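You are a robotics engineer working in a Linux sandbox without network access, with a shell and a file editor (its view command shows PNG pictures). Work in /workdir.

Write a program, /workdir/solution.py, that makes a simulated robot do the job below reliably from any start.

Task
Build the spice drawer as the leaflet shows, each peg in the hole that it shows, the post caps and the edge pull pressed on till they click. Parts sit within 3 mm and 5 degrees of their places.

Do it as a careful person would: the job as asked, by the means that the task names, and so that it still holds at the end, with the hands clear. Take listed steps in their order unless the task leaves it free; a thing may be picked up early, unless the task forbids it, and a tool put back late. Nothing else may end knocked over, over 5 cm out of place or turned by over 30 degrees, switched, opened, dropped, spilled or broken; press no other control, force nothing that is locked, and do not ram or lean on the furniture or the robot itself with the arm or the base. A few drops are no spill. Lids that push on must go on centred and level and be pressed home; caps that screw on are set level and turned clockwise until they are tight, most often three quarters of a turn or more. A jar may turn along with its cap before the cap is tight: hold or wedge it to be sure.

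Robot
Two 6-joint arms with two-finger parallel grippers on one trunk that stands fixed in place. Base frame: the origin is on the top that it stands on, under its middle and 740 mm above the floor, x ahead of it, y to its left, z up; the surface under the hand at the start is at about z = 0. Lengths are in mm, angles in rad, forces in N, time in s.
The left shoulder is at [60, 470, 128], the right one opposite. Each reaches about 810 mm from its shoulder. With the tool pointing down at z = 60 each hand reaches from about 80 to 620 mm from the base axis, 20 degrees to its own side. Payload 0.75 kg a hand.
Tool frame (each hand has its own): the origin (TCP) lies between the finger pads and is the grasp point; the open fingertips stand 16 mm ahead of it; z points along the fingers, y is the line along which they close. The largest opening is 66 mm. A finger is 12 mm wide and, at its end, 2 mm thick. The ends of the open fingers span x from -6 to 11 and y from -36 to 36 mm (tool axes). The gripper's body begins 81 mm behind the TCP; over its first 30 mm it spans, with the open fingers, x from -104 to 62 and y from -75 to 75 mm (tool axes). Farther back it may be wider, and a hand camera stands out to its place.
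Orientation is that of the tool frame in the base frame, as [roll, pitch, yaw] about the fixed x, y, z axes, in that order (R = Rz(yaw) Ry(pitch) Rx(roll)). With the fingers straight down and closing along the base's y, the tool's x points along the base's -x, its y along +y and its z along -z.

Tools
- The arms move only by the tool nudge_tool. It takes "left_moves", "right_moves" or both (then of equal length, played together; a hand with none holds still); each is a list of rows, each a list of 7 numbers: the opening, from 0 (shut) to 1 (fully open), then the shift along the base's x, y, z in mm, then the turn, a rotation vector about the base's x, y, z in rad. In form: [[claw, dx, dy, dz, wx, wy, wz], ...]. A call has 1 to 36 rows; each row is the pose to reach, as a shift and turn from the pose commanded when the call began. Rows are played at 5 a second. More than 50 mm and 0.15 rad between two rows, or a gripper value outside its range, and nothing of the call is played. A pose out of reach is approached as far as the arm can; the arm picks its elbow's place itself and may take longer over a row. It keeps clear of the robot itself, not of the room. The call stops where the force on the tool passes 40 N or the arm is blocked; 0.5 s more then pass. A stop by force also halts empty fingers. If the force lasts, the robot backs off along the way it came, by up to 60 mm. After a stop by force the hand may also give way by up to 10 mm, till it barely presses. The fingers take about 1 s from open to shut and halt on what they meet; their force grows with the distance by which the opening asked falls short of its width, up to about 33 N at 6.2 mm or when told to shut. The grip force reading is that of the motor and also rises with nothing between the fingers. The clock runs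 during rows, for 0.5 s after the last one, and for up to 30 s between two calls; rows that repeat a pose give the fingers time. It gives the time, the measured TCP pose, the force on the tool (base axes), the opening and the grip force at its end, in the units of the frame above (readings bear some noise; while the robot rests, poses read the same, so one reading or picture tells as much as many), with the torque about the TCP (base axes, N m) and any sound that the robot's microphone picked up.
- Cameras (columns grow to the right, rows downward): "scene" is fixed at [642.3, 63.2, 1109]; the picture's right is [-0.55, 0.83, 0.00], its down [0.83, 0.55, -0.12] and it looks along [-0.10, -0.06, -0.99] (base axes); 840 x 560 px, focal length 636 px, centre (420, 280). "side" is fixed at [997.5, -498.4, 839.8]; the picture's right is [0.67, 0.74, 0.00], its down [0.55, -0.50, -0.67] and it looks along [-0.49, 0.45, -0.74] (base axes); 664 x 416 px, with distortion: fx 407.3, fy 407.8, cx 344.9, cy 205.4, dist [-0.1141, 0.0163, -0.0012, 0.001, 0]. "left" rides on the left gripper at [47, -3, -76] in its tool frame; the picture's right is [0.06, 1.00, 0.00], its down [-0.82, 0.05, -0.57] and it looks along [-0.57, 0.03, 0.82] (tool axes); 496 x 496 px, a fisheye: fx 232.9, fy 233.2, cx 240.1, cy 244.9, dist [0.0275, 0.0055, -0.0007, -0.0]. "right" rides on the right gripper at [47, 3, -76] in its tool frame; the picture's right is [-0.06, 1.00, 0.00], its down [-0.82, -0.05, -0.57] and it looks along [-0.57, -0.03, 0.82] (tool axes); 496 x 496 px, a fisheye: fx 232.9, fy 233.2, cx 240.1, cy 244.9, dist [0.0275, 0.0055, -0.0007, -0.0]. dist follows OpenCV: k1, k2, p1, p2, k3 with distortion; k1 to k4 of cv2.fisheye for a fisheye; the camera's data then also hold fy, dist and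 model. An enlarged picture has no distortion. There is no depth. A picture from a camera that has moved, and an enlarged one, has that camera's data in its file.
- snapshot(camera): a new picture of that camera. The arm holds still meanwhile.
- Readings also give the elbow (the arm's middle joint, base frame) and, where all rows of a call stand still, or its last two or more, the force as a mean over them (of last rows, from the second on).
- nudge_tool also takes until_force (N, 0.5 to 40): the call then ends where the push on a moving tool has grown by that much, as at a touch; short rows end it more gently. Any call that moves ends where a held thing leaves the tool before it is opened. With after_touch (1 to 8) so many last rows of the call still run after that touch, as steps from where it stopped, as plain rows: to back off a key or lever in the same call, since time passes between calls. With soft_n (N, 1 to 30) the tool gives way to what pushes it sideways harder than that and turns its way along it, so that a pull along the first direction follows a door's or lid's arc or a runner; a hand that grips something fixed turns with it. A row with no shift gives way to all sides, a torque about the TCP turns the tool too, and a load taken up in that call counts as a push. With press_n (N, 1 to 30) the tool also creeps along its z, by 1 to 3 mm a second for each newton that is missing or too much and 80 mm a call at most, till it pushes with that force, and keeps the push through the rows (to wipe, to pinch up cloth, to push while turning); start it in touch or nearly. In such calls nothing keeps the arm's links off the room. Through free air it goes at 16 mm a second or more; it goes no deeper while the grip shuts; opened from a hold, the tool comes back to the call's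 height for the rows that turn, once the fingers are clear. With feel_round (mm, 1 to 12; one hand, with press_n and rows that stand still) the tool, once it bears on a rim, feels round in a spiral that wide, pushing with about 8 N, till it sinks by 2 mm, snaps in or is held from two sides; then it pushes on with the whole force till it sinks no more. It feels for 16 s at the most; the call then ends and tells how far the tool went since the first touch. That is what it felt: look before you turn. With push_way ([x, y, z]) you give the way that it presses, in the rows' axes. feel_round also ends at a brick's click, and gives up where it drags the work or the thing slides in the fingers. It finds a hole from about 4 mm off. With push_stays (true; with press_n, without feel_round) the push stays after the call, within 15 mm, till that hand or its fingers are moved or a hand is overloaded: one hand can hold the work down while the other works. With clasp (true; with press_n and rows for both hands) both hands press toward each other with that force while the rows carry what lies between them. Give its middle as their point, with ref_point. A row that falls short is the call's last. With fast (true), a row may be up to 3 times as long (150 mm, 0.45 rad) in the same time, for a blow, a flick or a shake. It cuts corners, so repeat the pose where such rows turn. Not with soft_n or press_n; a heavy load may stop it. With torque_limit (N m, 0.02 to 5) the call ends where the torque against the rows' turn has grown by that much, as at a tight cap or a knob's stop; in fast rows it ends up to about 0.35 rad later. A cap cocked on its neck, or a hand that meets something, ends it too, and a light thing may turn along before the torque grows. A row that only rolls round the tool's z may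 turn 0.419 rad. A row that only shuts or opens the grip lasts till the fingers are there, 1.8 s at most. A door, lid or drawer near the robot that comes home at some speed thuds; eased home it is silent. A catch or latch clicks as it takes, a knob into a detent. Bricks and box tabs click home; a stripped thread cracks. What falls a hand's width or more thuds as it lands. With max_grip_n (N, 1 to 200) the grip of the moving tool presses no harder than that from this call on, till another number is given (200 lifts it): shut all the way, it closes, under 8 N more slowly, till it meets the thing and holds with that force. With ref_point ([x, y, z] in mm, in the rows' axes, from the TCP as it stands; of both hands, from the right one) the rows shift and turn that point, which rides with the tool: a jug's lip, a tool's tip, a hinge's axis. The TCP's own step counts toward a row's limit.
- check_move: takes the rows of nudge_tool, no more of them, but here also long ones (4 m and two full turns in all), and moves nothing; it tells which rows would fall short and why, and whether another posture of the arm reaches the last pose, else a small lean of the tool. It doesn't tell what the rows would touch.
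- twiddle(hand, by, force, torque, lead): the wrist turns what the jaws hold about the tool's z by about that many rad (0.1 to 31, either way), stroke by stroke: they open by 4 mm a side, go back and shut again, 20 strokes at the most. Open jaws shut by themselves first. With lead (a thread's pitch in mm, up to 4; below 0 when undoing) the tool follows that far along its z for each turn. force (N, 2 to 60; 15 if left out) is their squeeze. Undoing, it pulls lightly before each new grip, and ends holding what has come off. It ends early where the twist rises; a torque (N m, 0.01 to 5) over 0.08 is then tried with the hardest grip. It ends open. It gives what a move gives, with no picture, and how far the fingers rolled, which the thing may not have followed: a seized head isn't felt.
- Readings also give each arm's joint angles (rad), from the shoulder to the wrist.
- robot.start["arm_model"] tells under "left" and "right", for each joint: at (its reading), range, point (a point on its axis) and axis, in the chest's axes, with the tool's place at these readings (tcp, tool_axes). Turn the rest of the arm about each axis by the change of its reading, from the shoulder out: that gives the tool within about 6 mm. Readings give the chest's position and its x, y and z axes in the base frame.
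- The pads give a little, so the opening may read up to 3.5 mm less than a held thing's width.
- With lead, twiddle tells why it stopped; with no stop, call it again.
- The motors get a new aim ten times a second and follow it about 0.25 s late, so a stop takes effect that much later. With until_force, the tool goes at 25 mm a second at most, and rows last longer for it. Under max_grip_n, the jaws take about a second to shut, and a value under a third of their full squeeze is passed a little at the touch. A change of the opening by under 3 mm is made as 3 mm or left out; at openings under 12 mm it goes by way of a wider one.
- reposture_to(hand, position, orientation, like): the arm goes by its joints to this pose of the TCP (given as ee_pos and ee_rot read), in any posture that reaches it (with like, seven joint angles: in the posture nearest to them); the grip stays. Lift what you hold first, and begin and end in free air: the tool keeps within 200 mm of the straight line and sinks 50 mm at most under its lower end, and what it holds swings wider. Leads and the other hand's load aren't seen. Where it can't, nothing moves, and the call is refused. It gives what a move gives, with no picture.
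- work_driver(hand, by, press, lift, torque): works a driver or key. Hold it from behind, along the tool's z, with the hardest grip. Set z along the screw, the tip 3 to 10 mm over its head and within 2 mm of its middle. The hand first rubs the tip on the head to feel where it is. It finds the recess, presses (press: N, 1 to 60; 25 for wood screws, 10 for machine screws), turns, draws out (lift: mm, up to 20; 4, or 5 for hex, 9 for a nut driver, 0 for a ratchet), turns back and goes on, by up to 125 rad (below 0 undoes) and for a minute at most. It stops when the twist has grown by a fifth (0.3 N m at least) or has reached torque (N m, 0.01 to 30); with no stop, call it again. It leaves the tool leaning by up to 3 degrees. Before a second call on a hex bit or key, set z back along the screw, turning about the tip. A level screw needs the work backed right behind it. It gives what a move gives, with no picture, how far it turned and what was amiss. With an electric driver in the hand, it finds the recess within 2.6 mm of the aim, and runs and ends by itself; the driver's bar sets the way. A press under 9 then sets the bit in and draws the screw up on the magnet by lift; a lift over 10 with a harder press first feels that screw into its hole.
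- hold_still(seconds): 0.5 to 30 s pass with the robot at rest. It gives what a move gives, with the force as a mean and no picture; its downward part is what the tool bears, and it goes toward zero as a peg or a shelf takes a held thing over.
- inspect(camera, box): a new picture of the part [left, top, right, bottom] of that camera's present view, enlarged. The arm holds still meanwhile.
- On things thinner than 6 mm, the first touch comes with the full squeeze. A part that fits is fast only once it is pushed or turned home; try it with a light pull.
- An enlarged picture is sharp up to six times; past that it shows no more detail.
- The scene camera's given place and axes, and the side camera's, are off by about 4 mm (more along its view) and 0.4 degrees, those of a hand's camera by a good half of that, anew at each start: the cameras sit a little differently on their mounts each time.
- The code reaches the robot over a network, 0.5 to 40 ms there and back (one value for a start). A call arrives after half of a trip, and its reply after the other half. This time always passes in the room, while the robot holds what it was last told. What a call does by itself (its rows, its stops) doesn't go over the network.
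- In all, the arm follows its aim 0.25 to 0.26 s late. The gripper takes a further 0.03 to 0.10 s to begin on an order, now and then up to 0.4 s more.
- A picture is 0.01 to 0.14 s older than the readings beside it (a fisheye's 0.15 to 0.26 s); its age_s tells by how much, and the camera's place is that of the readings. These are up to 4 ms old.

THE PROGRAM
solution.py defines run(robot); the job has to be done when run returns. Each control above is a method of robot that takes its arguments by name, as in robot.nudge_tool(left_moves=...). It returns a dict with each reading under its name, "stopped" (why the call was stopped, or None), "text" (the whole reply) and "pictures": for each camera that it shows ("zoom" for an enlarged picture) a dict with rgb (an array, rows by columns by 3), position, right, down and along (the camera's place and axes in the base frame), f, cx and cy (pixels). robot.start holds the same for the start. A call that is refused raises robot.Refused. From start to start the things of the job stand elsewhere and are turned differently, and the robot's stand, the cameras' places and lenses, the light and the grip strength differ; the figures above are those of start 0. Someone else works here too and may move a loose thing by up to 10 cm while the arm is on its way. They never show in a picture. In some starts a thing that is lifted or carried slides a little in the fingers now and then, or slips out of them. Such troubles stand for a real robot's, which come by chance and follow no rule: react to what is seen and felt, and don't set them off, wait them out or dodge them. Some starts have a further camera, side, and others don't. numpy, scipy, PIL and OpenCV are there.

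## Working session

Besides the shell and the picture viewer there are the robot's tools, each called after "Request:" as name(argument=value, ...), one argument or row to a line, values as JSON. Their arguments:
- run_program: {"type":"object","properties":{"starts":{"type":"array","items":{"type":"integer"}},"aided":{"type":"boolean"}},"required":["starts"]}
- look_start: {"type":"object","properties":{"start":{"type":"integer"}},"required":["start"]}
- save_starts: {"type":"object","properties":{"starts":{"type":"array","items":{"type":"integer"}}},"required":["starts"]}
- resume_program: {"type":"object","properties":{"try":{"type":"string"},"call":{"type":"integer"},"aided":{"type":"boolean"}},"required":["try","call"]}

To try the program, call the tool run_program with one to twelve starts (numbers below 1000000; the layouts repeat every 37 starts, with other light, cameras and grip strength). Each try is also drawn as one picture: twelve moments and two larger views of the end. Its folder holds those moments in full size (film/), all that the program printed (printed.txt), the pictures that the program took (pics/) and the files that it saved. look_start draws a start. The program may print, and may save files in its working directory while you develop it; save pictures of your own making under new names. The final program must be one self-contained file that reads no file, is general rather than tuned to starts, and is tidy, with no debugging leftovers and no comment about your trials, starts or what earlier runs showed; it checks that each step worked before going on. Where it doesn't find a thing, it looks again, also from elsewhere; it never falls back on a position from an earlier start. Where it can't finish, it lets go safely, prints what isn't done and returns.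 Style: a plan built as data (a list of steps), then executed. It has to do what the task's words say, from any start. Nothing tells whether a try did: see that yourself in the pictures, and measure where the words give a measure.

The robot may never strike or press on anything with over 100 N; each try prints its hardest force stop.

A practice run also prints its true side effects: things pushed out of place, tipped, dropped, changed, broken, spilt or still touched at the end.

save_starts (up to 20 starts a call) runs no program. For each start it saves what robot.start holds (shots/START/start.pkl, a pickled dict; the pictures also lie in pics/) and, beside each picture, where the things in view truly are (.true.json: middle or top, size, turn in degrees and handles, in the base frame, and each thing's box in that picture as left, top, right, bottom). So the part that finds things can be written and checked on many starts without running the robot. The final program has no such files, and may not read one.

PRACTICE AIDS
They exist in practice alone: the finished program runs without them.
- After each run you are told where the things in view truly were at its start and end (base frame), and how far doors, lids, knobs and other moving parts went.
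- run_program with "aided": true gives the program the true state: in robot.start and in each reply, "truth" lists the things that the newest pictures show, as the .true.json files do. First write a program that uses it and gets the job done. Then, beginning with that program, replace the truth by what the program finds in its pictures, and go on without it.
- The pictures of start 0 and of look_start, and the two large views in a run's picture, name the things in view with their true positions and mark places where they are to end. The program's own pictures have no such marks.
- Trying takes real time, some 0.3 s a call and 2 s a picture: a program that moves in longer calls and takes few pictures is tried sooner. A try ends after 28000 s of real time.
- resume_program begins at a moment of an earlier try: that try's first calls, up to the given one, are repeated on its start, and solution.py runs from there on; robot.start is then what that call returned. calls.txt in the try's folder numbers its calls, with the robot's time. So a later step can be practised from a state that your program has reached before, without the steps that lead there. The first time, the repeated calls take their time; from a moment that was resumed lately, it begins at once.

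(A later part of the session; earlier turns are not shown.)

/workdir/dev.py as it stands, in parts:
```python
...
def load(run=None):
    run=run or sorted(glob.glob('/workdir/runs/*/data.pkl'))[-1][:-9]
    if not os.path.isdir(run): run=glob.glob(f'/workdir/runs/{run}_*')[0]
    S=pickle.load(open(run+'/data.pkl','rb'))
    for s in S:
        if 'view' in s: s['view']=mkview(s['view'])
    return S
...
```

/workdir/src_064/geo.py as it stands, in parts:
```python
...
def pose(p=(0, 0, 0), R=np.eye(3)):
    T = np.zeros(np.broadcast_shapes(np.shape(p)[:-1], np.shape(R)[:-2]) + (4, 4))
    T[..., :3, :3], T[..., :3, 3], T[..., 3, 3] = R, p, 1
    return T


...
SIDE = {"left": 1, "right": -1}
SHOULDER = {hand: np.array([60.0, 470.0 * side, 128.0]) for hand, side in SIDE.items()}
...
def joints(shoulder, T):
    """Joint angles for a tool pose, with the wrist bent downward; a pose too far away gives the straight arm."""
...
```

```bash
cd /workdir && cat runs/064_start160/log.txt | cut -c1-400 | head -20; ls runs/064_start160/pics; cat src/devhooks.py; ls shots | head -80 | tr '\n' ' '
```

```text
   miss l [-0.1 -1.1  6.9] [  8.  -4. -20. -15.   9.   2.]
   ! 3 nudge_tool ['right hand out of reach, approached as far as the arm can: row 6 (row 6: the arm is stretched; short by 11.0 mm and 0.017 rad)']
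   miss r [324.1 228.  191. ] [ 1123.  1014. -1447.    -9.   284.  1114.]
Traceback (most recent call last):
  File "solution.py", line 2930, in run
    cell=Cell(robot); holes=take_stock(cell); first=0; checkpoint(cell,'00',holes=holes,next=0)
                            ~~~~~~~~~~^^^^^^
  File "solution.py", line 2758, in take_stock
    clear_the_view(cell)
    ~~~~~~~~~~~~~~^^^^^^
  File "solution.py", line 1682, in clear_the_view
    arm.swing(q - [0, max(0.02, (350 - arm.T[2, 3]) / reach), 0, 0, 0, 0], PARKED[arm.hand])
    ~~~~~~~~~^^^^^^^^^^^^^^^^^^^^^^^^^^^^^^^^^^^^^^^^^^^^^^^^^^^^^^^^^^^^^^^^^^^^^^^^^^^^^^^
  File "solution.py", line 1335, in swing
    self.glide(path[1:])
    ~~~~~~~~~~^^^^^^^^^^
  File "solution.py", line 1316, in glide
    raise Trouble(f"the {self.hand} arm fell short")
<run_path>.Trouble: the right arm fell short

000_left.json
000_left.png
000_right.json
000_right.png
000_scene.json
000_scene.png
000_side.json
000_side.png

import pickle, os, time, traceback
np.set_printoptions(precision=1, suppress=True, linewidth=220)
LOG=open(os.environ.get('DEVLOG','log.txt'),'w'); T0=time.time(); CALLS=[0]; SHOT=[0]; PICDIR=os.environ.get('DEVPIC','seen'); os.makedirs(PICDIR,exist_ok=True)
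TRUTH=[]
def log(*a): print(*a,file=LOG,flush=True)
def vec(T): d=as_vector(T); return np.r_[d[:3],d[3:]/DEG]
def called(name,arguments,reply):
    CALLS[0]+=1
    if reply.get('truth'): TRUTH[:]=reply['truth']
    extra=[l[:260] for l in reply['text'].split('\n') if l.strip() and not l.startswith(('left_','right_','time','chest','Picture','picture'))]
    if name not in('snapshot','inspect') and (reply.get('stopped') or any(k in reply['text'] for k in('heard','short'))): log('   !',CALLS[0],name,[e for e in extra if 'joints allow' not in e])
def overlay(sight,view,scale=1):
    im=np.ascontiguousarray((255*(view.rgb[...,::-1]/255.)**.7).astype(np.uint8))
    if scale!=1: im=cv2.resize(im,None,fx=scale,fy=scale,interpolation=cv2.INTER_CUBIC)
    for b in sight.bodies:
        if not b.used: continue
        P,D=sight.outline(b,view,6/scale)
        if not len(P): continue
        _,uv,n=sight.normals(b,view,P,D); pl,st=sight.steps(view,uv,n,3)
        for p,o in zip(uv,((st>FAINT*1.5)&(np.abs(pl)<1.3)).any(1)):
            q=np.round((p+.5)*scale-.5).astype(int); im[q[1]:q[1]+2,q[0]:q[0]+2]=(0,255,0) if o else (255,0,255)
    return im
def shown(tag,sight,bodies,free,cell):
    SHOT[0]+=1; ims=[overlay(sight,v,1 if v.width>600 or len(sight.views)>2 else 1.3) for v in sight.views]
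    ims=[np.pad(i,((0,max(j.shape[0] for j in ims)-i.shape[0]),(0,0),(0,0))) for i in ims]
    cv2.imwrite('%s/%03d.jpg'%(PICDIR,SHOT[0]),np.hstack(ims),[1,85])
    txt=[]
    for t,b in bodies.items():
        if isinstance(t,str):
            if b.sigma is not None: txt.append('cam%s %s'%(t[0],vec(inv(cell.eye(t))@b.T)))
        elif b.used and t is None: txt.append('%.2f/%d %s'%(b.score,b.count,vec(b.T)))
        elif b.used and b.count:
            s='%s %.2f/%d'%(t.kind.name.split()[0],b.score,b.count)
            if t not in free and t.kind is not BOTTOM_KIND and (b.score>.4 or b.count<40): continue
            if t in free:
                before=inv(t.holder.camera_in_tool)@t.local if b.carrier else t.T; s+=' %s'%vec(inv(before@b.pivot)@b.T@b.pivot)
                s+=truly(t,b.placed)
            txt.append(s)
    log('  #%d'%SHOT[0],tag,*txt)
KINDS={k.name:k for k in list(globals().values()) if isinstance(k,Kind)}
ARM_KEYS='mount error sightings bias aim meant aim_known trim push lead claw load_width grasp'.split()
def snapshot_state(cell):
    def ref(h): return None if h is None else h.hand if isinstance(h,Arm) else cell.things.index(h)
    return dict(strayed=[t.strayed for t in cell.things],things=[(t.kind.name,t.local,ref(t.holder),t.fitted) for t in cell.things],board=ref(cell.board),scene=cell.scene,wood=cell.wood,home=cell.home,calls=CALLS[0],
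        now={k:v for k,v in cell.link.now.items() if k not in('pictures','text','arm_model','truth')},
        lenses={k:dict(v.__dict__,cache={},rgb=None) for k,v in cell.link.lenses.items()},
        arms={h:dict({k:getattr(a,k) for k in ARM_KEYS},load=ref(a.load)) for h,a in zip(SIDE,cell.arms)})
def checkpoint(cell,tag,**extra):
    pickle.dump(dict(snapshot_state(cell),extra=extra),open('cp_%s.pkl'%tag,'wb'))
    log('== checkpoint',tag,'call',CALLS[0],'robot time',cell.link.now['time'],'real %.0f'%(time.time()-T0),'cpu %.0f'%time.process_time(),'MB',__import__('resource').getrusage(0).ru_maxrss//1024)
def dump(cell,views,free,used,offsets):
    if os.environ.get('DEVLOG'): return
    import hashlib; ix=cell.things.index
    pickle.dump(dict(snapshot_state(cell),views=[dict(v.__dict__,cache={},rgb=hashlib.md5(np.ascontiguousarray(v.rgb).tobytes()).hexdigest()) for v in views],
        free={ix(t):s for t,s in free.items()},used=[ix(t) for t in used],offsets=next((k for k,v in globals().items() if v is offsets and v is not None),None)),open('%s/%03d.pkl'%(PICDIR,SHOT[0]+1),'wb'))
def restore(robot,path):
    d=pickle.load(open(path,'rb')); cell=Cell.__new__(Cell); L=cell.link=Link.__new__(Link); L.robot=robot; L.clicks=0; L.now=dict(robot.start if robot else d['now']); L.lenses={}
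    for k,v in d['lenses'].items(): L.lenses[k]=View.__new__(View); L.lenses[k].__dict__.update(v)
    cell.arms=[Arm(L,h) for h in SIDE]; arms=dict(zip(SIDE,cell.arms)); cell.arms[0].other,cell.arms[1].other=cell.arms[::-1]; cell.scene,cell.wood,cell.random=d['scene'],d['wood'],np.random.default_rng(0); CALLS[0]=d['calls']
    cell.things=[Thing(KINDS[k],T) for k,T,_,_ in d['things']]
    def ref(h): return None if h is None else arms[h] if isinstance(h,str) else cell.things[h]
    for t,(_,_,h,f) in zip(cell.things,d['things']): t.holder,t.fitted=ref(h),f
    for t,s in zip(cell.things,d.get('strayed',[])): t.strayed=s
    for h,a in arms.items(): a.grasp=SAME; a.__dict__.update(d['arms'][h]); a.load=ref(a.load)
    cell.board=ref(d['board']); cell.home=d.get('home',cell.board.T); cell.last_views=[]
    if not isinstance(cell.wood,dict): cell.wood={'scene':cell.wood}
    return cell,d.get('extra',d)
MISSES=[]
def tripped(cell):
    SHOT[0]+=1
    try: cv2.imwrite('%s/%03d.jpg'%(PICDIR,SHOT[0]),cell.link.close_up('scene',cell.scene,around((450,0,0),260)).rgb[...,::-1]); log('  #%d at the trouble'%SHOT[0])
    except Exception as e: log(e)
def missed(arm,miss):
    d=(jacobian(arm.meant)@miss)[:3]; MISSES.append((arm.hand,arm.load.kind.name if arm.load else '',arm.meant,miss,arm.trim,d))
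    if norm(d)>3.5: log('   miss',arm.hand[0],d,(miss*1e3).round())
def truly(t,W):
    same=[x for x in TRUTH if t.kind.name in x['name']]
    if not same: return ''
    m=apply(W,t.kind.shape.middle); x=min(same,key=lambda x:norm(x['centre']-m))
    return ' err%s'%(m-x['centre'])
0 1 10 11 12 13 14 15 16 17 18 19 2 20 21 22 23 24 25 26 27 28 29 3 30 31 32 33 34 35 36 4 5 6 7 8 9 
```

Request:
save_starts(
  starts=[160],
)

```text
shots/160: start.pkl, pics/000_scene.true.json, pics/000_right.true.json, pics/000_left.true.json, pics/000_side.true.json
```

```bash
cd /workdir && cat > t9.py <<'E'
from rp import *
import pickle,glob
np.set_printoptions(precision=2,suppress=True,linewidth=200)
for s in [160]+list(range(37)):
    d=pickle.load(open(f'shots/{s}/start.pkl','rb'))
    out=[]
    for h in SIDE:
        T=pose(d[h+'_ee_pos'],Rotation.from_euler('xyz',d[h+'_ee_rot']).as_matrix())
        q=joints(SHOULDER[h],T)
        out.append(f"{np.array(d[h+'_ee_pos']).round()} {q} ")
        if s==160: print(d[h+'_joint angles'])
    print(s,*out)
E
./py t9.py; python3 - <<'E'
import pickle
d=pickle.load(open('/workdir/shots/160/start.pkl','rb'))
print(d['text'][:1500])
print(d['arm_model']['right'])
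E
```

```text
[0.457, 0.093, 0.0, 1.492, 0.002, 1.576, 0.456]
[0.99, 0.85, 0.0, 0.265, 0.002, 2.049, 0.981]
160 [404. 301. 217.] [-0.46  0.09  1.49 -0.    1.58 -0.46]  [351. -28. 214.] [0.99 0.84 0.28 0.   2.04 0.98] 
0 [325. 264. 252.] [-0.66 -0.07  1.57  0.    1.66 -0.66]  [348. -48. 215.] [0.97 0.64 0.65 0.   1.87 0.96] 
1 [299. 189. 281.] [-0.86  0.06  1.31 -0.    1.78 -0.86]  [273. -90. 261.] [1.06 0.31 1.05 0.   1.81 1.05] 
2 [405. 332. 244.] [-0.38  0.06  1.45  0.    1.66 -0.38]  [350. -27. 214.] [ 0.99  0.86  0.24 -0.    2.06  0.98] 
3 [345. 237. 217.] [-0.69  0.04  1.56 -0.    1.56 -0.68]  [349. -38. 215.] [ 0.98  0.71  0.53 -0.    1.92  0.97] 
4 [314. 277. 276.] [-0.65 -0.11  1.54  0.    1.73 -0.65]  [283. -46. 247.] [1.08 0.5  0.8  0.   1.87 1.08] 
5 [270. 229. 334.] [-0.85 -0.06  1.29 -0.    1.94 -0.85]  [342. -78. 215.] [0.95 0.48 0.93 0.   1.76 0.94] 
6 [310. 281. 333.] [-0.65 -0.08  1.31  0.    1.93 -0.64]  [347. -52. 214.] [ 0.97  0.61  0.71 -0.    1.85  0.96] 
7 [293. 200. 267.] [-0.86  0.01  1.43 -0.    1.72 -0.86]  [ 336. -102.  215.] [0.93 0.37 1.1  0.   1.69 0.92] 
8 [351. 228. 242.] [-0.69  0.08  1.43 -0.    1.66 -0.69]  [281. -59. 268.] [1.08 0.47 0.77 0.   1.93 1.07] 
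9 [355. 219. 240.] [-0.7   0.11  1.39 -0.    1.66 -0.7 ]  [ 326. -132.  216.] [0.9  0.26 1.26 0.   1.64 0.9 ] 
10 [343. 240. 262.] [-0.68  0.04  1.41  0.    1.71 -0.68]  [347. -54. 214.] [0.97 0.6  0.72 0.   1.84 0.96] 
11 [311. 732. 205.] [0.81 0.03 1.61 0.   1.52 0.8 ]  [ 340. -703.  255.] [-0.69  0.04  1.44 -0.    1.69 -0.69] 
12 [330. 258. 258.] [-0.67 -0.04  1.52 -0.    1.68 -0.67]  [345. -67. 214.] [ 0.96  0.54  0.84 -0.    1.79  0.95] 
13 [337. 248. 265.] [-0.68  0.01  1.44  0.    1.72 -0.67]  [348. -47. 215.] [0.97 0.64 0.65 0.   1.87 0.96] 
14 [303. 184. 282.] [-0.87  0.09  1.29 -0.    1.79 -0.86]  [342. -79. 215.] [0.95 0.48 0.93 0.   1.75 0.94] 
15 [309. 174. 278.] [-0.87  0.13  1.24 -0.    1.79 -0.87]  [271. -98. 267.] [ 1.06  0.28  1.07 -0.    1.82  1.05] 
16 [375. 184. 216.] [-0.74  0.24  1.29  0.    1.63 -0.73]  [ 327. -129.  216.] [0.91 0.27 1.25 0.   1.64 0.9 ] 
17 [345. 235. 217.] [-0.69  0.05  1.55  0.    1.56 -0.68]  [287. -25. 259.] [1.1  0.7  0.4  0.   2.07 1.09] 
18 [310. 169. 241.] [-0.88  0.13  1.37  0.    1.67 -0.87]  [ 337. -102.  215.] [ 0.93  0.38  1.09 -0.    1.69  0.92] 
19 [356. 220. 217.] [-0.7   0.11  1.47  0.    1.58 -0.7 ]  [340. -87. 215.] [0.94 0.44 0.99 0.   1.73 0.93] 
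20 [320. 151. 257.] [-0.89  0.2   1.21  0.    1.75 -0.88]  [345. -67. 215.] [0.95 0.53 0.84 0.   1.79 0.95] 
21 [289. 206. 304.] [-0.86  0.01  1.3   0.    1.85 -0.86]  [345. -68. 215.] [0.95 0.53 0.85 0.   1.79 0.95] 
22 [359. 214. 216.] [-0.71  0.13  1.45  0.    1.59 -0.7 ]  [ 336. -102.  215.] [ 0.93  0.38  1.09 -0.    1.69  0.92] 
23 [341. 243. 259.] [-0.68  0.03  1.44 -0.    1.7  -0.68]  [344. -71. 244.] [0.95 0.56 0.7  0.   1.9  0.94] 
24 [356. 218. 236.] [-0.7   0.12  1.4  -0.    1.65 -0.7 ]  [340. -90. 215.] [ 0.94  0.43  1.01 -0.    1.72  0.93] 
25 [318. 156. 254.] [-0.88  0.18  1.25 -0.    1.73 -0.88]  [339. -96. 245.] [0.93 0.43 0.91 0.   1.82 0.92] 
26 [424. 363. 239.] [-0.29  0.08  1.43 -0.    1.65 -0.29]  [350. -35. 218.] [ 0.98  0.73  0.48 -0.    1.95  0.97] 
27 [423. 405. 239.] [-0.18  0.05  1.48 -0.    1.64 -0.17]  [350. -38. 215.] [ 0.98  0.71  0.54 -0.    1.92  0.97] 
28 [336. 249. 242.] [-0.67 -0.01  1.53 -0.    1.63 -0.67]  [283. -53. 261.] [1.08 0.49 0.76 0.   1.92 1.07] 
29 [364. 205. 216.] [-0.72  0.16  1.4  -0.    1.6  -0.71]  [ 336. -100.  216.] [0.93 0.38 1.09 0.   1.69 0.92] 
30 [298. 744. 206.] [0.85 0.03 1.61 0.   1.53 0.85]  [342. -84. 242.] [0.94 0.48 0.84 0.   1.84 0.93] 
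31 [337. 248. 258.] [-0.68  0.    1.47  0.    1.69 -0.67]  [345. -68. 215.] [ 0.95  0.53  0.85 -0.    1.79  0.95] 
32 [303. 183. 292.] [-0.87  0.1   1.23 -0.    1.83 -0.86]  [351. -28. 214.] [ 0.99  0.84  0.28 -0.    2.04  0.98] 
33 [293. 199. 273.] [-0.86  0.02  1.4  -0.    1.74 -0.86]  [349. -45. 214.] [0.97 0.66 0.62 0.   1.89 0.97] 
34 [310. 170. 272.] [-0.88  0.14  1.25 -0.    1.78 -0.87]  [ 336. -104.  215.] [0.93 0.37 1.1  0.   1.69 0.91] 
35 [325. 263. 253.] [-0.66 -0.06  1.56  0.    1.66 -0.66]  [286. -28. 215.] [ 1.1   0.55  0.81 -0.    1.8   1.09] 
36 [307. 175. 255.] [-0.87  0.11  1.35  0.    1.71 -0.87]  [278. -76. 274.] [1.07 0.39 0.88 0.   1.9  1.06] 
time: 0.0
left_ee_pos: [404.0, 300.6, 217.0]
left_ee_rot: [3.133, -0.018, 3.14]
left_wrist_force: [0.3, -0.7, 0.0]
left_torque: [-0.01, 0.03, -0.02]
left_width: 66.0
left_grasp_force: 0.0
left_joint angles: [0.457, 0.093, 0.0, 1.492, 0.002, 1.576, 0.456]
left_elbow: [137.8, 430.9, 421.0]
right_ee_pos: [350.6, -27.6, 214.2]
right_ee_rot: [-3.124, -0.012, -3.133]
right_wrist_force: [-1.1, 0.0, 0.6]
right_torque: [-0.02, -0.03, 0.03]
right_width: 66.0
right_grasp_force: 0.1
right_joint angles: [0.99, 0.85, 0.0, 0.265, 0.002, 2.049, 0.981]
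right_elbow: [205.0, -249.0, 281.2]
chest position: [-0.1, 0.0, 128.0]
chest axes: [[1.0, -0.0002, 0.0], [0.0002, 1.0, 0.0], [0.0, 0.0, 1.0]]
{'at': [0.9896, 0.84928, 0.0, 0.26494, 0.00122, 2.04954, 0.98035], 'range': [[-3.05433, 3.05433], [-1.81514, 1.22173], [0.0, 0.0], [0.03491, 3.10669], [-3.05433, 3.05433], [-1.8326, 2.19911], [-3.05433, 3.05433]], 'point': [[60.0, -470.0, -48.0], [60.0, -470.0, 0.0], [60.0, -470.0, 0.0], [205.3, -248.9, 153.5], [303.8, -98.8, 241.7], [353.1, -23.8, 285.8], [351.8, -25.7, 181.0]], 'axis': [[0.0, 0.0, 1.0], [-0.8358, 0.5491, 0.0], [0.0, 0.0, 0.0], [-0.8358, 0.5491, 0.0], [0.4928, 0.7501, 0.4409], [-0.836, 0.5487, 0.001], [-0.013, -0.0179, -0.9998]], 'slides': [False, False, False, False, False, False, False], 'tcp': [350.6, -27.4, 86.1], 'tool_axes': [[-0.9999, -0.0089, 0.0123], [-0.0091, 0.9998, -0.0178], [-0.0122, -0.0179, -0.9998]]}
```

```bash
cd /workdir && cat src/plan.py src/carry.py
```

```text
# ---------------------------------------------------------------- choosing grips and hand-overs

PICK_SPREAD, PASS_SPREAD, RELEASE_SPREAD = 20.0, 17.0, 9.0
STAND_OFF, LIFT, HAND_OVER_COST = 45.0, 32.0, 2.5


@dataclass
class Grips:
    """Grips of one hand on a part: tool poses in the part's frame, widths and costs."""
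    arm: object
    G: np.ndarray
    width: np.ndarray
    cost: np.ndarray

    def __getitem__(self, some):
        return Grips(self.arm, self.G[some], self.width[some], self.cost[some])

    def sample(self, count):
        """The best few and an even spread of the others that can be used."""
        order = np.argsort(self.cost)[:np.isfinite(self.cost).sum()]
        return self[order[np.unique((np.linspace(0, 1, count) ** 1.5 * (len(order) - 1)).astype(int))] if len(order) else order]


@dataclass
class Route:
    """The grips by which a part travels, and its poses where one hand passes it to the next."""
    cost: float
    grips: list
    meetings: list


def reach_cost(arm, tools, rise):
    """The worst awkwardness at a grip, backed off from it, and lifted with the part."""
    return np.max([awkwardness(arm.posture(T)) for T in (tools, tools @ at(0, 0, -STAND_OFF), shifted(tools, UP * rise))], 0)


def tightness(tools, widths, spread, obstacles):
    """A cost for how near the hand comes to the obstacles on its way to a grip; infinite if it touches."""
    room = np.full(len(tools), 8.0)
    for width, back in itertools.product(np.unique(widths), (0, 0.4, 1)):
        some = (widths == width) & (room > 1)
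        if some.any():
            hand = hand_blocks(min(66, width + spread), width).at(tools[some] @ at(0, 0, -back * STAND_OFF))
            room[some] = np.minimum(room[some], hand.clearance(obstacles, 8.0))
    return np.where(room > 1, 1.5 * ramp(room, 8, 1) ** 2, np.inf)


def access_cost(arm, tools, width, rise, spread, obstacles):
    """What it costs a hand to work at each of the tool poses."""
    cost, width = np.full(tools.shape[:-2], np.inf), np.broadcast_to(width, tools.shape[:-2])
    some = tools[..., 2, 2] < 0.1
    cost[some] = reach_cost(arm, tools[some], rise)
    some = np.isfinite(cost)
    cost[some] += tightness(tools[some], width[some], spread, obstacles)
    some = np.isfinite(cost)
    cost[some] += 2 / np.maximum(ramp(link_blocks(arm.shoulder, arm.posture(tools[some])).clearance(obstacles, 20.0), 4, 20), 1e-9) - 2
    return np.where(cost < 50, cost, np.inf)


def grips_at(arm, kind, T, rise, spread, obstacles, extra=0.0):
    """All of a hand's grips on a part at T: one row for each turn that leaves the part the same."""
    G, width, weakness = kind.grips
    G = kind.turns[:, None] @ G
    return Grips(arm, G, np.broadcast_to(width, G.shape[:2]), access_cost(arm, T @ G, width, rise, spread, obstacles) + weakness + extra)


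def meeting_tools(arm):
    """Poses over the middle of the table at which a hand can comfortably hold a part out."""
    grid = np.meshgrid((370, 430, 490), (-70, 0, 70), (200, 250), np.arange(-135, 16, 15) * DEG * arm.side,
                       np.arange(0, 1.7, 0.2), np.arange(-150, 151, 30) * DEG)
    x, y, z, heading, pitch, roll = (a.ravel() for a in grid)
    tools = tool_pose(np.c_[x, y, z], heading, pitch) @ rot_z(roll)
    cost = reach_cost(arm, tools, 0) + (z - 200) / 500
    return tools[cost < 1.2], cost[cost < 1.2]


def fitting_pairs(givers, takers, count):
    """For the cheapest givers' grips, the best of the takers' that can hold the part at the same time: a cost and two indices."""
    depths, radii = np.array([12, 2, -15, -45, -95, -150]), np.array([5, 7, 9, 14, 25, 35])
    spines = [g.G[:, None, :3, 3] + depths[:, None] * g.G[:, None, :3, 2] for g in (givers, takers)]
    cost = givers.cost[:, None] + takers.cost
    for i, j in itertools.product(range(len(depths)), repeat=2):
        cost[norm(spines[0][:, None, i] - spines[1][:, j]) < radii[i] + radii[j]] = np.inf
    giving, taking = (hand_blocks(g.width.max() + spread, g.width.min(), 3.0) for g, spread in ((givers, RELEASE_SPREAD), (takers, PASS_SPREAD)))
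    best, partner = np.full(len(cost), np.inf), np.zeros(len(cost), int)
    for _ in range(40):
        cost[cost >= np.minimum(best[:, None], np.sort(best)[:count][-1])] = np.inf
        a, b = np.unravel_index(np.argsort(cost, None)[:min(800, np.isfinite(cost).sum())], cost.shape)
        if not len(a):
            break
        between = inv(givers.G[a]) @ takers.G[b]
        room = taking.at(between).clearance(giving)
        some = room > 2.5
        for T in (between @ at(0, 0, -30), at(0, 0, 30) @ between):
            room[some] = np.minimum(room[some], taking.at(T[some]).clearance(giving))
        for i, j, total in zip(a, b, np.where(room > 2.5, cost[a, b] + 2 * ramp(room, 10, 2.5) ** 2, np.inf)):
            if total < best[i]:
                best[i], partner[i] = total, j
        cost[a, b] = np.inf
    return [(best[i], i, partner[i]) for i in np.argsort(best)[:count] if np.isfinite(best[i])]


def hand_overs(kind, givers, tails, obstacles, count=30):
    """Routes that begin with one of the givers' grips and go on, by a hand-over, with one of the tails."""
    if not len(givers.G) or not tails:
        return []
    takers = Grips(givers.arm.other, *map(np.array, zip(*[(r.grips[0].G, r.grips[0].width, r.cost) for r in tails])))
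    tools, ease = meeting_tools(givers.arm)
    routes = []
    for cost, i, j in fitting_pairs(givers, takers, count):
        parts = tools @ inv(givers.G[i])
        total = ease + reach_cost(takers.arm, parts @ takers.G[j], 0)
        best = np.argsort(total)[:60:4]
        sides = [Blocks.joined([hand_blocks(g.width + PASS_SPREAD).at(parts[best] @ g.G @ at(0, 0, -back)) for back in (0, STAND_OFF)]
                               + [link_blocks(g.arm.shoulder, g.arm.posture(parts[best] @ g.G))]) for g in (givers[i], takers[j])]
        room = Blocks.joined(sides + [kind.shape.blocks.at(parts[best])]).clearance(obstacles, 25.0)
        best = best[(room >= 25) & np.isfinite(total[best])]
        if len(best):
            routes.append(Route(cost + total[best[0]] + HAND_OVER_COST, [givers[i]] + tails[j].grips, [parts[best[0]]] + tails[j].meetings))
    return routes


def best_route(kind, direct, givers, ends, obstacles, most=3):
    """The cheapest of the direct routes and those with hand-overs from the givers' grips to each arm's ends (as grips_at gives them)."""
    routes, tails, turns = [Route(np.inf, [], [])] + direct, {}, kind.turns[::max(1, len(kind.turns) // 8)]
    for arm in ends:
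        last = Grips(arm, *kind.grips[:2], ends[arm].cost.min(0)).sample(220)
        tails[arm] = [Route(cost, [Grips(arm, T @ G, width, cost)], []) for T in turns for G, width, cost in zip(last.G, last.width, last.cost)]
    for more in reversed(range(most)):
        for grips in givers:
            least = grips.cost.min(initial=np.inf) + min([r.cost for r in tails[grips.arm.other]], default=np.inf) + HAND_OVER_COST
            if least < min(r.cost for r in routes):
                routes += hand_overs(kind, grips, tails[grips.arm.other], obstacles)
        if not more or np.isfinite(min(r.cost for r in routes)):
            break
        tails = {arm: hand_overs(kind, Grips(arm, *kind.grips).sample(120), tails[arm.other], obstacles, 120) for arm in ends}
    return min(routes, key=lambda r: r.cost)


def route_from_rest(kind, T, ends, obstacles, most):
    """The cheapest route for a part that rests at T."""
    direct, givers = [], []
    for arm in ends:
        starts = grips_at(arm, kind, T, LIFT, PICK_SPREAD, obstacles)
        first = starts[starts.cost.argmin(0), np.arange(starts.cost.shape[1])]
        total = first.cost + ends[arm].cost.min(0)
        direct.append(Route(total.min(), [first[total.argmin()]], []))
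        givers.append(first.sample(220))
    return best_route(kind, direct, givers, ends, obstacles, most)


# ---------------------------------------------------------------- picking up, passing and carrying

NEARBY, ASIDE = offset_grid((6, 1), (6, 1), (4, 2), 0, 0, (2, 2)), offset_grid(0, (6, 1), (4, 2), 0, 0, (2, 1))
SLID = offset_grid((24, 2), 0, (34, 2), 0, (40, 2), 0) - (0, 0, 8, 0, 0, 0)
HELD_OUT = offset_grid((8, 1), (8, 1), (8, 1), 0, 0, 0)


def arrive(arm, T, start, tolerance):
    """Comes slowly from start to a tool pose, and once more with its miss made up if that is too large."""
    aim = T
    for _ in range(3):
        arm.go(shifted(start, aim[:3, 3] - T[:3, 3]), speed=12)
        arm.go(aim, speed=5)
        miss = arm.T[:3, 3] - T[:3, 3]
        if (np.abs(miss @ T[:3, :3]) < tolerance).all():
            return
        aim = shifted(aim, -0.5 * miss)


def lay_on_pads(arm):
    """Takes the faces of what a hand holds to lie flat on the pads, wherever it has slid between them."""
    arm.load.local = small_pose(as_vector(arm.load.local @ arm.grasp) * (1, 0, 1, 0, 1, 0)) @ inv(arm.grasp)


def close_on(arm, part, grip):
    arm.grip(0, rows=2)
    log('  closed', arm.hand[0], arm.width, 'off', vec(inv(arm.T) @ part.T @ grip.G), 'F', arm.reading('grasp_force'))  #dev
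    if not -4 < arm.width - grip.width < 2.5:
        part.kind.shun(grip.G)
        arm.grip(grip.width + PICK_SPREAD)
        arm.stand()
        arm.go(arm.T @ at(0, 0, -STAND_OFF), speed=8)
        raise Trouble(f"the fingers didn't close on the {part.kind.name}")
    arm.stand()
    part.put(part.T, arm)
    arm.load, arm.load_width, arm.grasp = part, grip.width, grip.G
    lay_on_pads(arm)


def check_hold(arm):
    if not arm.holds:
        raise Trouble(f"the {arm.load.kind.name} slipped out of the fingers")


def reach_for(cell, part, grip):
    """Brings the open fingers round a part."""
    arm = grip.arm
    arm.grip(grip.width + PICK_SPREAD)
    near = part.T @ grip.G @ at(0, 0, -STAND_OFF)
    cell.travel_near(arm, [near @ at(0, 0, -40), shifted(near, 40 * UP), shifted(near @ at(0, 0, -15), 15 * UP), near])
    edge_on = part.kind.long and part.T[2, 2] > 0.9
    sigma = EDGE_ON if edge_on else LEANING if part.kind in (PEG_KIND, POST_KIND) else STANDING
    for offsets in (ASIDE if edge_on else NEARBY, None):
        bodies = cell.from_hands({arm: around((part.T @ grip.G)[:3, 3], 35)}, {part: sigma}, cell.fixtures, offsets)
        if bodies[part].score < SEEN:
            cell.forget(part)
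            raise Trouble(f"the {part.kind.name} isn't where it was")
        cell.believe(bodies, [part])
        if offsets is not None:
            if part.strayed and part.kind.marks and turn_about_if_wrong(cell, part, cell.last_views) is not None:
                raise Trouble(f"the {part.kind.name} lies the other way round")
            arm.go(part.T @ grip.G @ at(0, 0, -STAND_OFF), speed=12)
    arrive(arm, part.T @ grip.G, part.T @ grip.G @ at(0, 0, -20), (2.0, 2.5, 2.0))


def pick_up(cell, part, grip):
    try:
        reach_for(cell, part, grip)
    except Trouble:
        part.kind.shun(grip.G)
        raise
    close_on(grip.arm, part, grip)
    grip.arm.go(shifted(grip.arm.T, UP * LIFT), speed=6)
    check_hold(grip.arm)
    cell.back_off(grip.arm)


def look_at_load(cell, arm, used, points):
    """Has both hands measure how a part lies in the fingers of one, and where it is among the used things."""
    part = arm.load
    check_hold(arm)
    lay_on_pads(arm)
    bodies = cell.from_hands({arm: points, arm.other: np.vstack([points, part.corners])}, {part: HELD}, used, SLID)
    before, part.score = part.score, bodies[part].score
    if part.score < SEEN:
        raise (NoWay if before < SEEN else Trouble)(f"the {part.kind.name} can't be made out in the fingers")
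    cell.believe(bodies, [part])
    if part.strayed and part.kind.marks and part.kind not in (CAP_KIND, PULL_KIND):
        part.strayed, turn = False, turn_about_if_wrong(cell, part, cell.last_views)
        if turn is not None:
            arm.grasp = inv(turn) @ arm.grasp
            raise Trouble(f"the {part.kind.name} is the other way round in the fingers")


def hold_out(cell, part, meeting):
    cell.travel(part.holder, meeting @ inv(part.local))
    check_hold(part.holder)


def pass_over(cell, part, meeting, grip):
    giver, taker = part.holder, grip.arm
    hold_out(cell, part, meeting)
    taker.grip(grip.width + PASS_SPREAD)
    near = part.T @ grip.G @ at(0, 0, -STAND_OFF)
    cell.travel_near(taker, [near @ at(0, 0, -35), near @ at(0, 0, -15), near])
    sigma = (1.5, 5, 1.5, 2, 0.7, 2) if part.kind.long else (5, 5, 5, 2, 2, 2)
    for offsets in (HELD_OUT * (0.25, 1, 0.25, 1, 1, 1) if part.kind.long else HELD_OUT, None):
        body = cell.from_hands({taker: around((part.T @ grip.G)[:3, 3], 35)}, {part: sigma}, (), offsets)[part]
        check_hold(giver)
        if body.score < SEEN:
            raise Trouble(f"the {part.kind.name} can't be made out for the hand-over")
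        taker.bias = squared_up(part.T @ inv(body.T) @ taker.bias)
        if offsets is not None:
            taker.go(part.T @ grip.G @ at(0, 0, -STAND_OFF + 8), speed=12)
    arrive(taker, part.T @ grip.G, part.T @ grip.G @ at(0, 0, -20), (1.5, 2.5, 1.5))
    close_on(taker, part, grip)
    giver.load = None
    giver.relax()
    giver.grip(giver.load_width + RELEASE_SPREAD, rows=2)
    giver.stand()
    giver.go(giver.T @ at(0, 0, -STAND_OFF - 15), speed=10)
    check_hold(taker)
    cell.park(giver)


def find_route(cell, step, parts):
    """The part in a hand, or else the best of these parts at rest, and the way for it to the hand that can do the step."""
    kind = step.kind

    @functools.cache
    def last_grips(*but):
        ends = {arm: grips_at(arm, kind, cell.board.T @ step.release, step.rise, RELEASE_SPREAD, cell.obstacles(*but), kind.blindness()) for arm in cell.arms}
        for arm in ends:
            ends[arm].cost += step.strain(arm, cell.board.T, ends[arm].G)
        return ends

    for arm in cell.arms:
        if arm.load:
            grip = Grips(arm, inv(arm.load.local)[None], np.array([arm.load_width]), np.zeros(1))
            return arm.load, best_route(kind, [Route(step.costs(cell, arm).min(), [grip[0]], [])], [grip], last_grips(), cell.obstacles())
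    best = None, Route(np.inf, [], [])
    for most in (1, 3):
        for part in parts:
            ends = last_grips(part) if cell.in_the_way(part) else last_grips()
            route = route_from_rest(kind, part.T, ends, cell.obstacles(part), most)
            # Caps are hard to pass from hand to hand, so each side of the drawer should use its own.
            route.cost += 4 * (kind is CAP_KIND and part.T[1, 3] * step.place[1, 3] < 0)
            best = min(best, (part, route), key=lambda way: way[1].cost)
            if best[1].cost < 1:
                break
        if np.isfinite(best[1].cost):
            break
    return best


def fetch(cell, step, parts):
    """Gets one of the parts into the hand that can do the step; gives that arm."""
    part, route = find_route(cell, step, parts)
    if route.meetings and isinstance(part.holder, Arm):
        hold_out(cell, part, route.meetings[0])
        cell.watch(part.holder, part.T[None])
        look_at_load(cell, part.holder, (), part.corners)
        cell.park(part.holder.other)
        part, route = find_route(cell, step, parts)
    if np.isinf(route.cost):
        raise NoWay(f"there is no way to get the {step.kind.name} to its place")
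    log(' route %.1f' % route.cost, part.T[:3, 3], [(g.arm.hand[0], g.G[:3, 3], 'h%.0f p%.2f r%d' % (np.arctan2(g.G[1, 2], g.G[0, 2]) / DEG, np.arccos(-g.G[2, 2]), g.G[2, 0] > 0)) for g in route.grips])  #dev
    if not isinstance(part.holder, Arm):
        pick_up(cell, part, route.grips[0])
    for meeting, grip in zip(route.meetings, route.grips[1:]):
        pass_over(cell, part, meeting, grip)
    return part.holder


def table_spots(cell, part, arm, rests):
    """Poses in which a part could rest on the table on an arm's side and in view from above, and how far each is from all other things."""
    grid = np.meshgrid(np.arange(260, 621, 40), arm.side * np.arange(180, 501, 40), np.arange(-150, 181, 30) * DEG)
    x, y, yaw = (a.ravel() for a in grid)
    poses = np.concatenate([pose(np.c_[x, y, 0 * x]) @ rot_z(yaw) @ rest for rest in rests])
    poses[:, 2, 3] = -(poses[:, 2, :3] @ part.kind.shape.corners.T).min(1)
    lens = cell.link.lenses["scene"]
    poses = poses[lens.inside(lens.project(apply(inv(cell.scene), poses[:, :3, 3])), 35)]
    others = Blocks.joined([ROBOT_FRAME] + [t.kind.shape.blocks.at(t.T) for t in cell.things if t is not part])
    return poses, part.kind.shape.blocks.at(poses).clearance(others, 70.0)


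def resting_place(cell, arm, part, G, width):
    """The best pose on a free spot of the table for a part held by a grip, and its cost.
    Where the hand would touch the table first, the pose is that much higher."""
    rests = part.kind.rests + [tool_pose((0, 0, 0), 0, 0.5) @ inv(G)]
    poses, room = table_spots(cell, part, arm, rests)
    drop = 2 - hand_blocks(width + RELEASE_SPREAD).at(poses @ G).clearance(TABLE, 2.0)
    poses = shifted(poses, drop[:, None] * UP)
    rank = np.argmax(poses[:, 2, :3] @ np.array(rests)[:, 2, :3].T, 1)
    cost = 3 * rank + 10 * (rank == len(part.kind.rests)) + 1e3 * (room < 15) - room / 30 + drop / 2 + np.minimum(reach_cost(arm, poses @ G, LIFT), 1e3)
    poses, cost = poses[np.argsort(cost)[::4][:150]], np.sort(cost)[::4][:150]
    cost += np.minimum(access_cost(arm, poses @ G, width, LIFT, RELEASE_SPREAD, cell.obstacles(part)), 1e3)
    return poses[cost.argmin()], cost.min()


def set_down(cell, arm):
    put_down(cell, arm, resting_place(cell, arm, arm.load, inv(arm.load.local), arm.load_width)[0])


def lay_aside(cell, part):
    """Picks up a part by any grip that there is room for, and lays it where and how it is easier to take."""
    ways = []
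    for arm in cell.arms:
        grips = grips_at(arm, part.kind, part.T, LIFT, PICK_SPREAD, cell.obstacles(part))
        grips = grips[np.isfinite(grips.cost)].sample(16)
        ways += [(grips.cost[i] + resting_place(cell, arm, part, grips.G[i], grips.width[i])[1], grips[i]) for i in range(len(grips.G))]
    log('  lay aside', part.kind.name, len(ways), min([way[0] for way in ways], default=np.inf))  #dev
    if ways:
        grip = min(ways, key=lambda way: way[0])[1]
        pick_up(cell, part, grip)
        set_down(cell, grip.arm)
        cell.park()


def put_down(cell, arm, T):
    tool = T @ inv(arm.load.local)
    cell.travel_near(arm, [shifted(tool, UP * height) for height in (60, LIFT)])
    check_hold(arm)
    arm.bear([shifted(tool, UP * 8)], np.zeros(3), np.zeros(3), speed=8)
    arm.bear([tool], -2 * UP, np.zeros(3), speed=3)
    release(cell, arm, T, cell.support(T[:3, 3]))


def release(cell, arm, T, holder, weight=0.0):
    """Opens the fingers, as wide as there is room for, on a part that is held down at T with a weight, and draws them back."""
    arm.relax(weight)
    part, arm.load = arm.load, None
    part.put(T, holder)
    widths = np.minimum(66, arm.load_width + np.array([26, 20, 14, RELEASE_SPREAD]))
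    way = arm.T @ np.array([at(0, 0, -share * STAND_OFF) for share in (0, 0.4, 1)])
    room = np.array([hand_blocks(width, arm.load_width).at(way).clearance(cell.obstacles(part), 4.0).min() for width in widths])
    arm.grip(widths[np.argmax(room > room[-1] - 0.5)], rows=2)
    arm.go(way[-1], speed=7)
```

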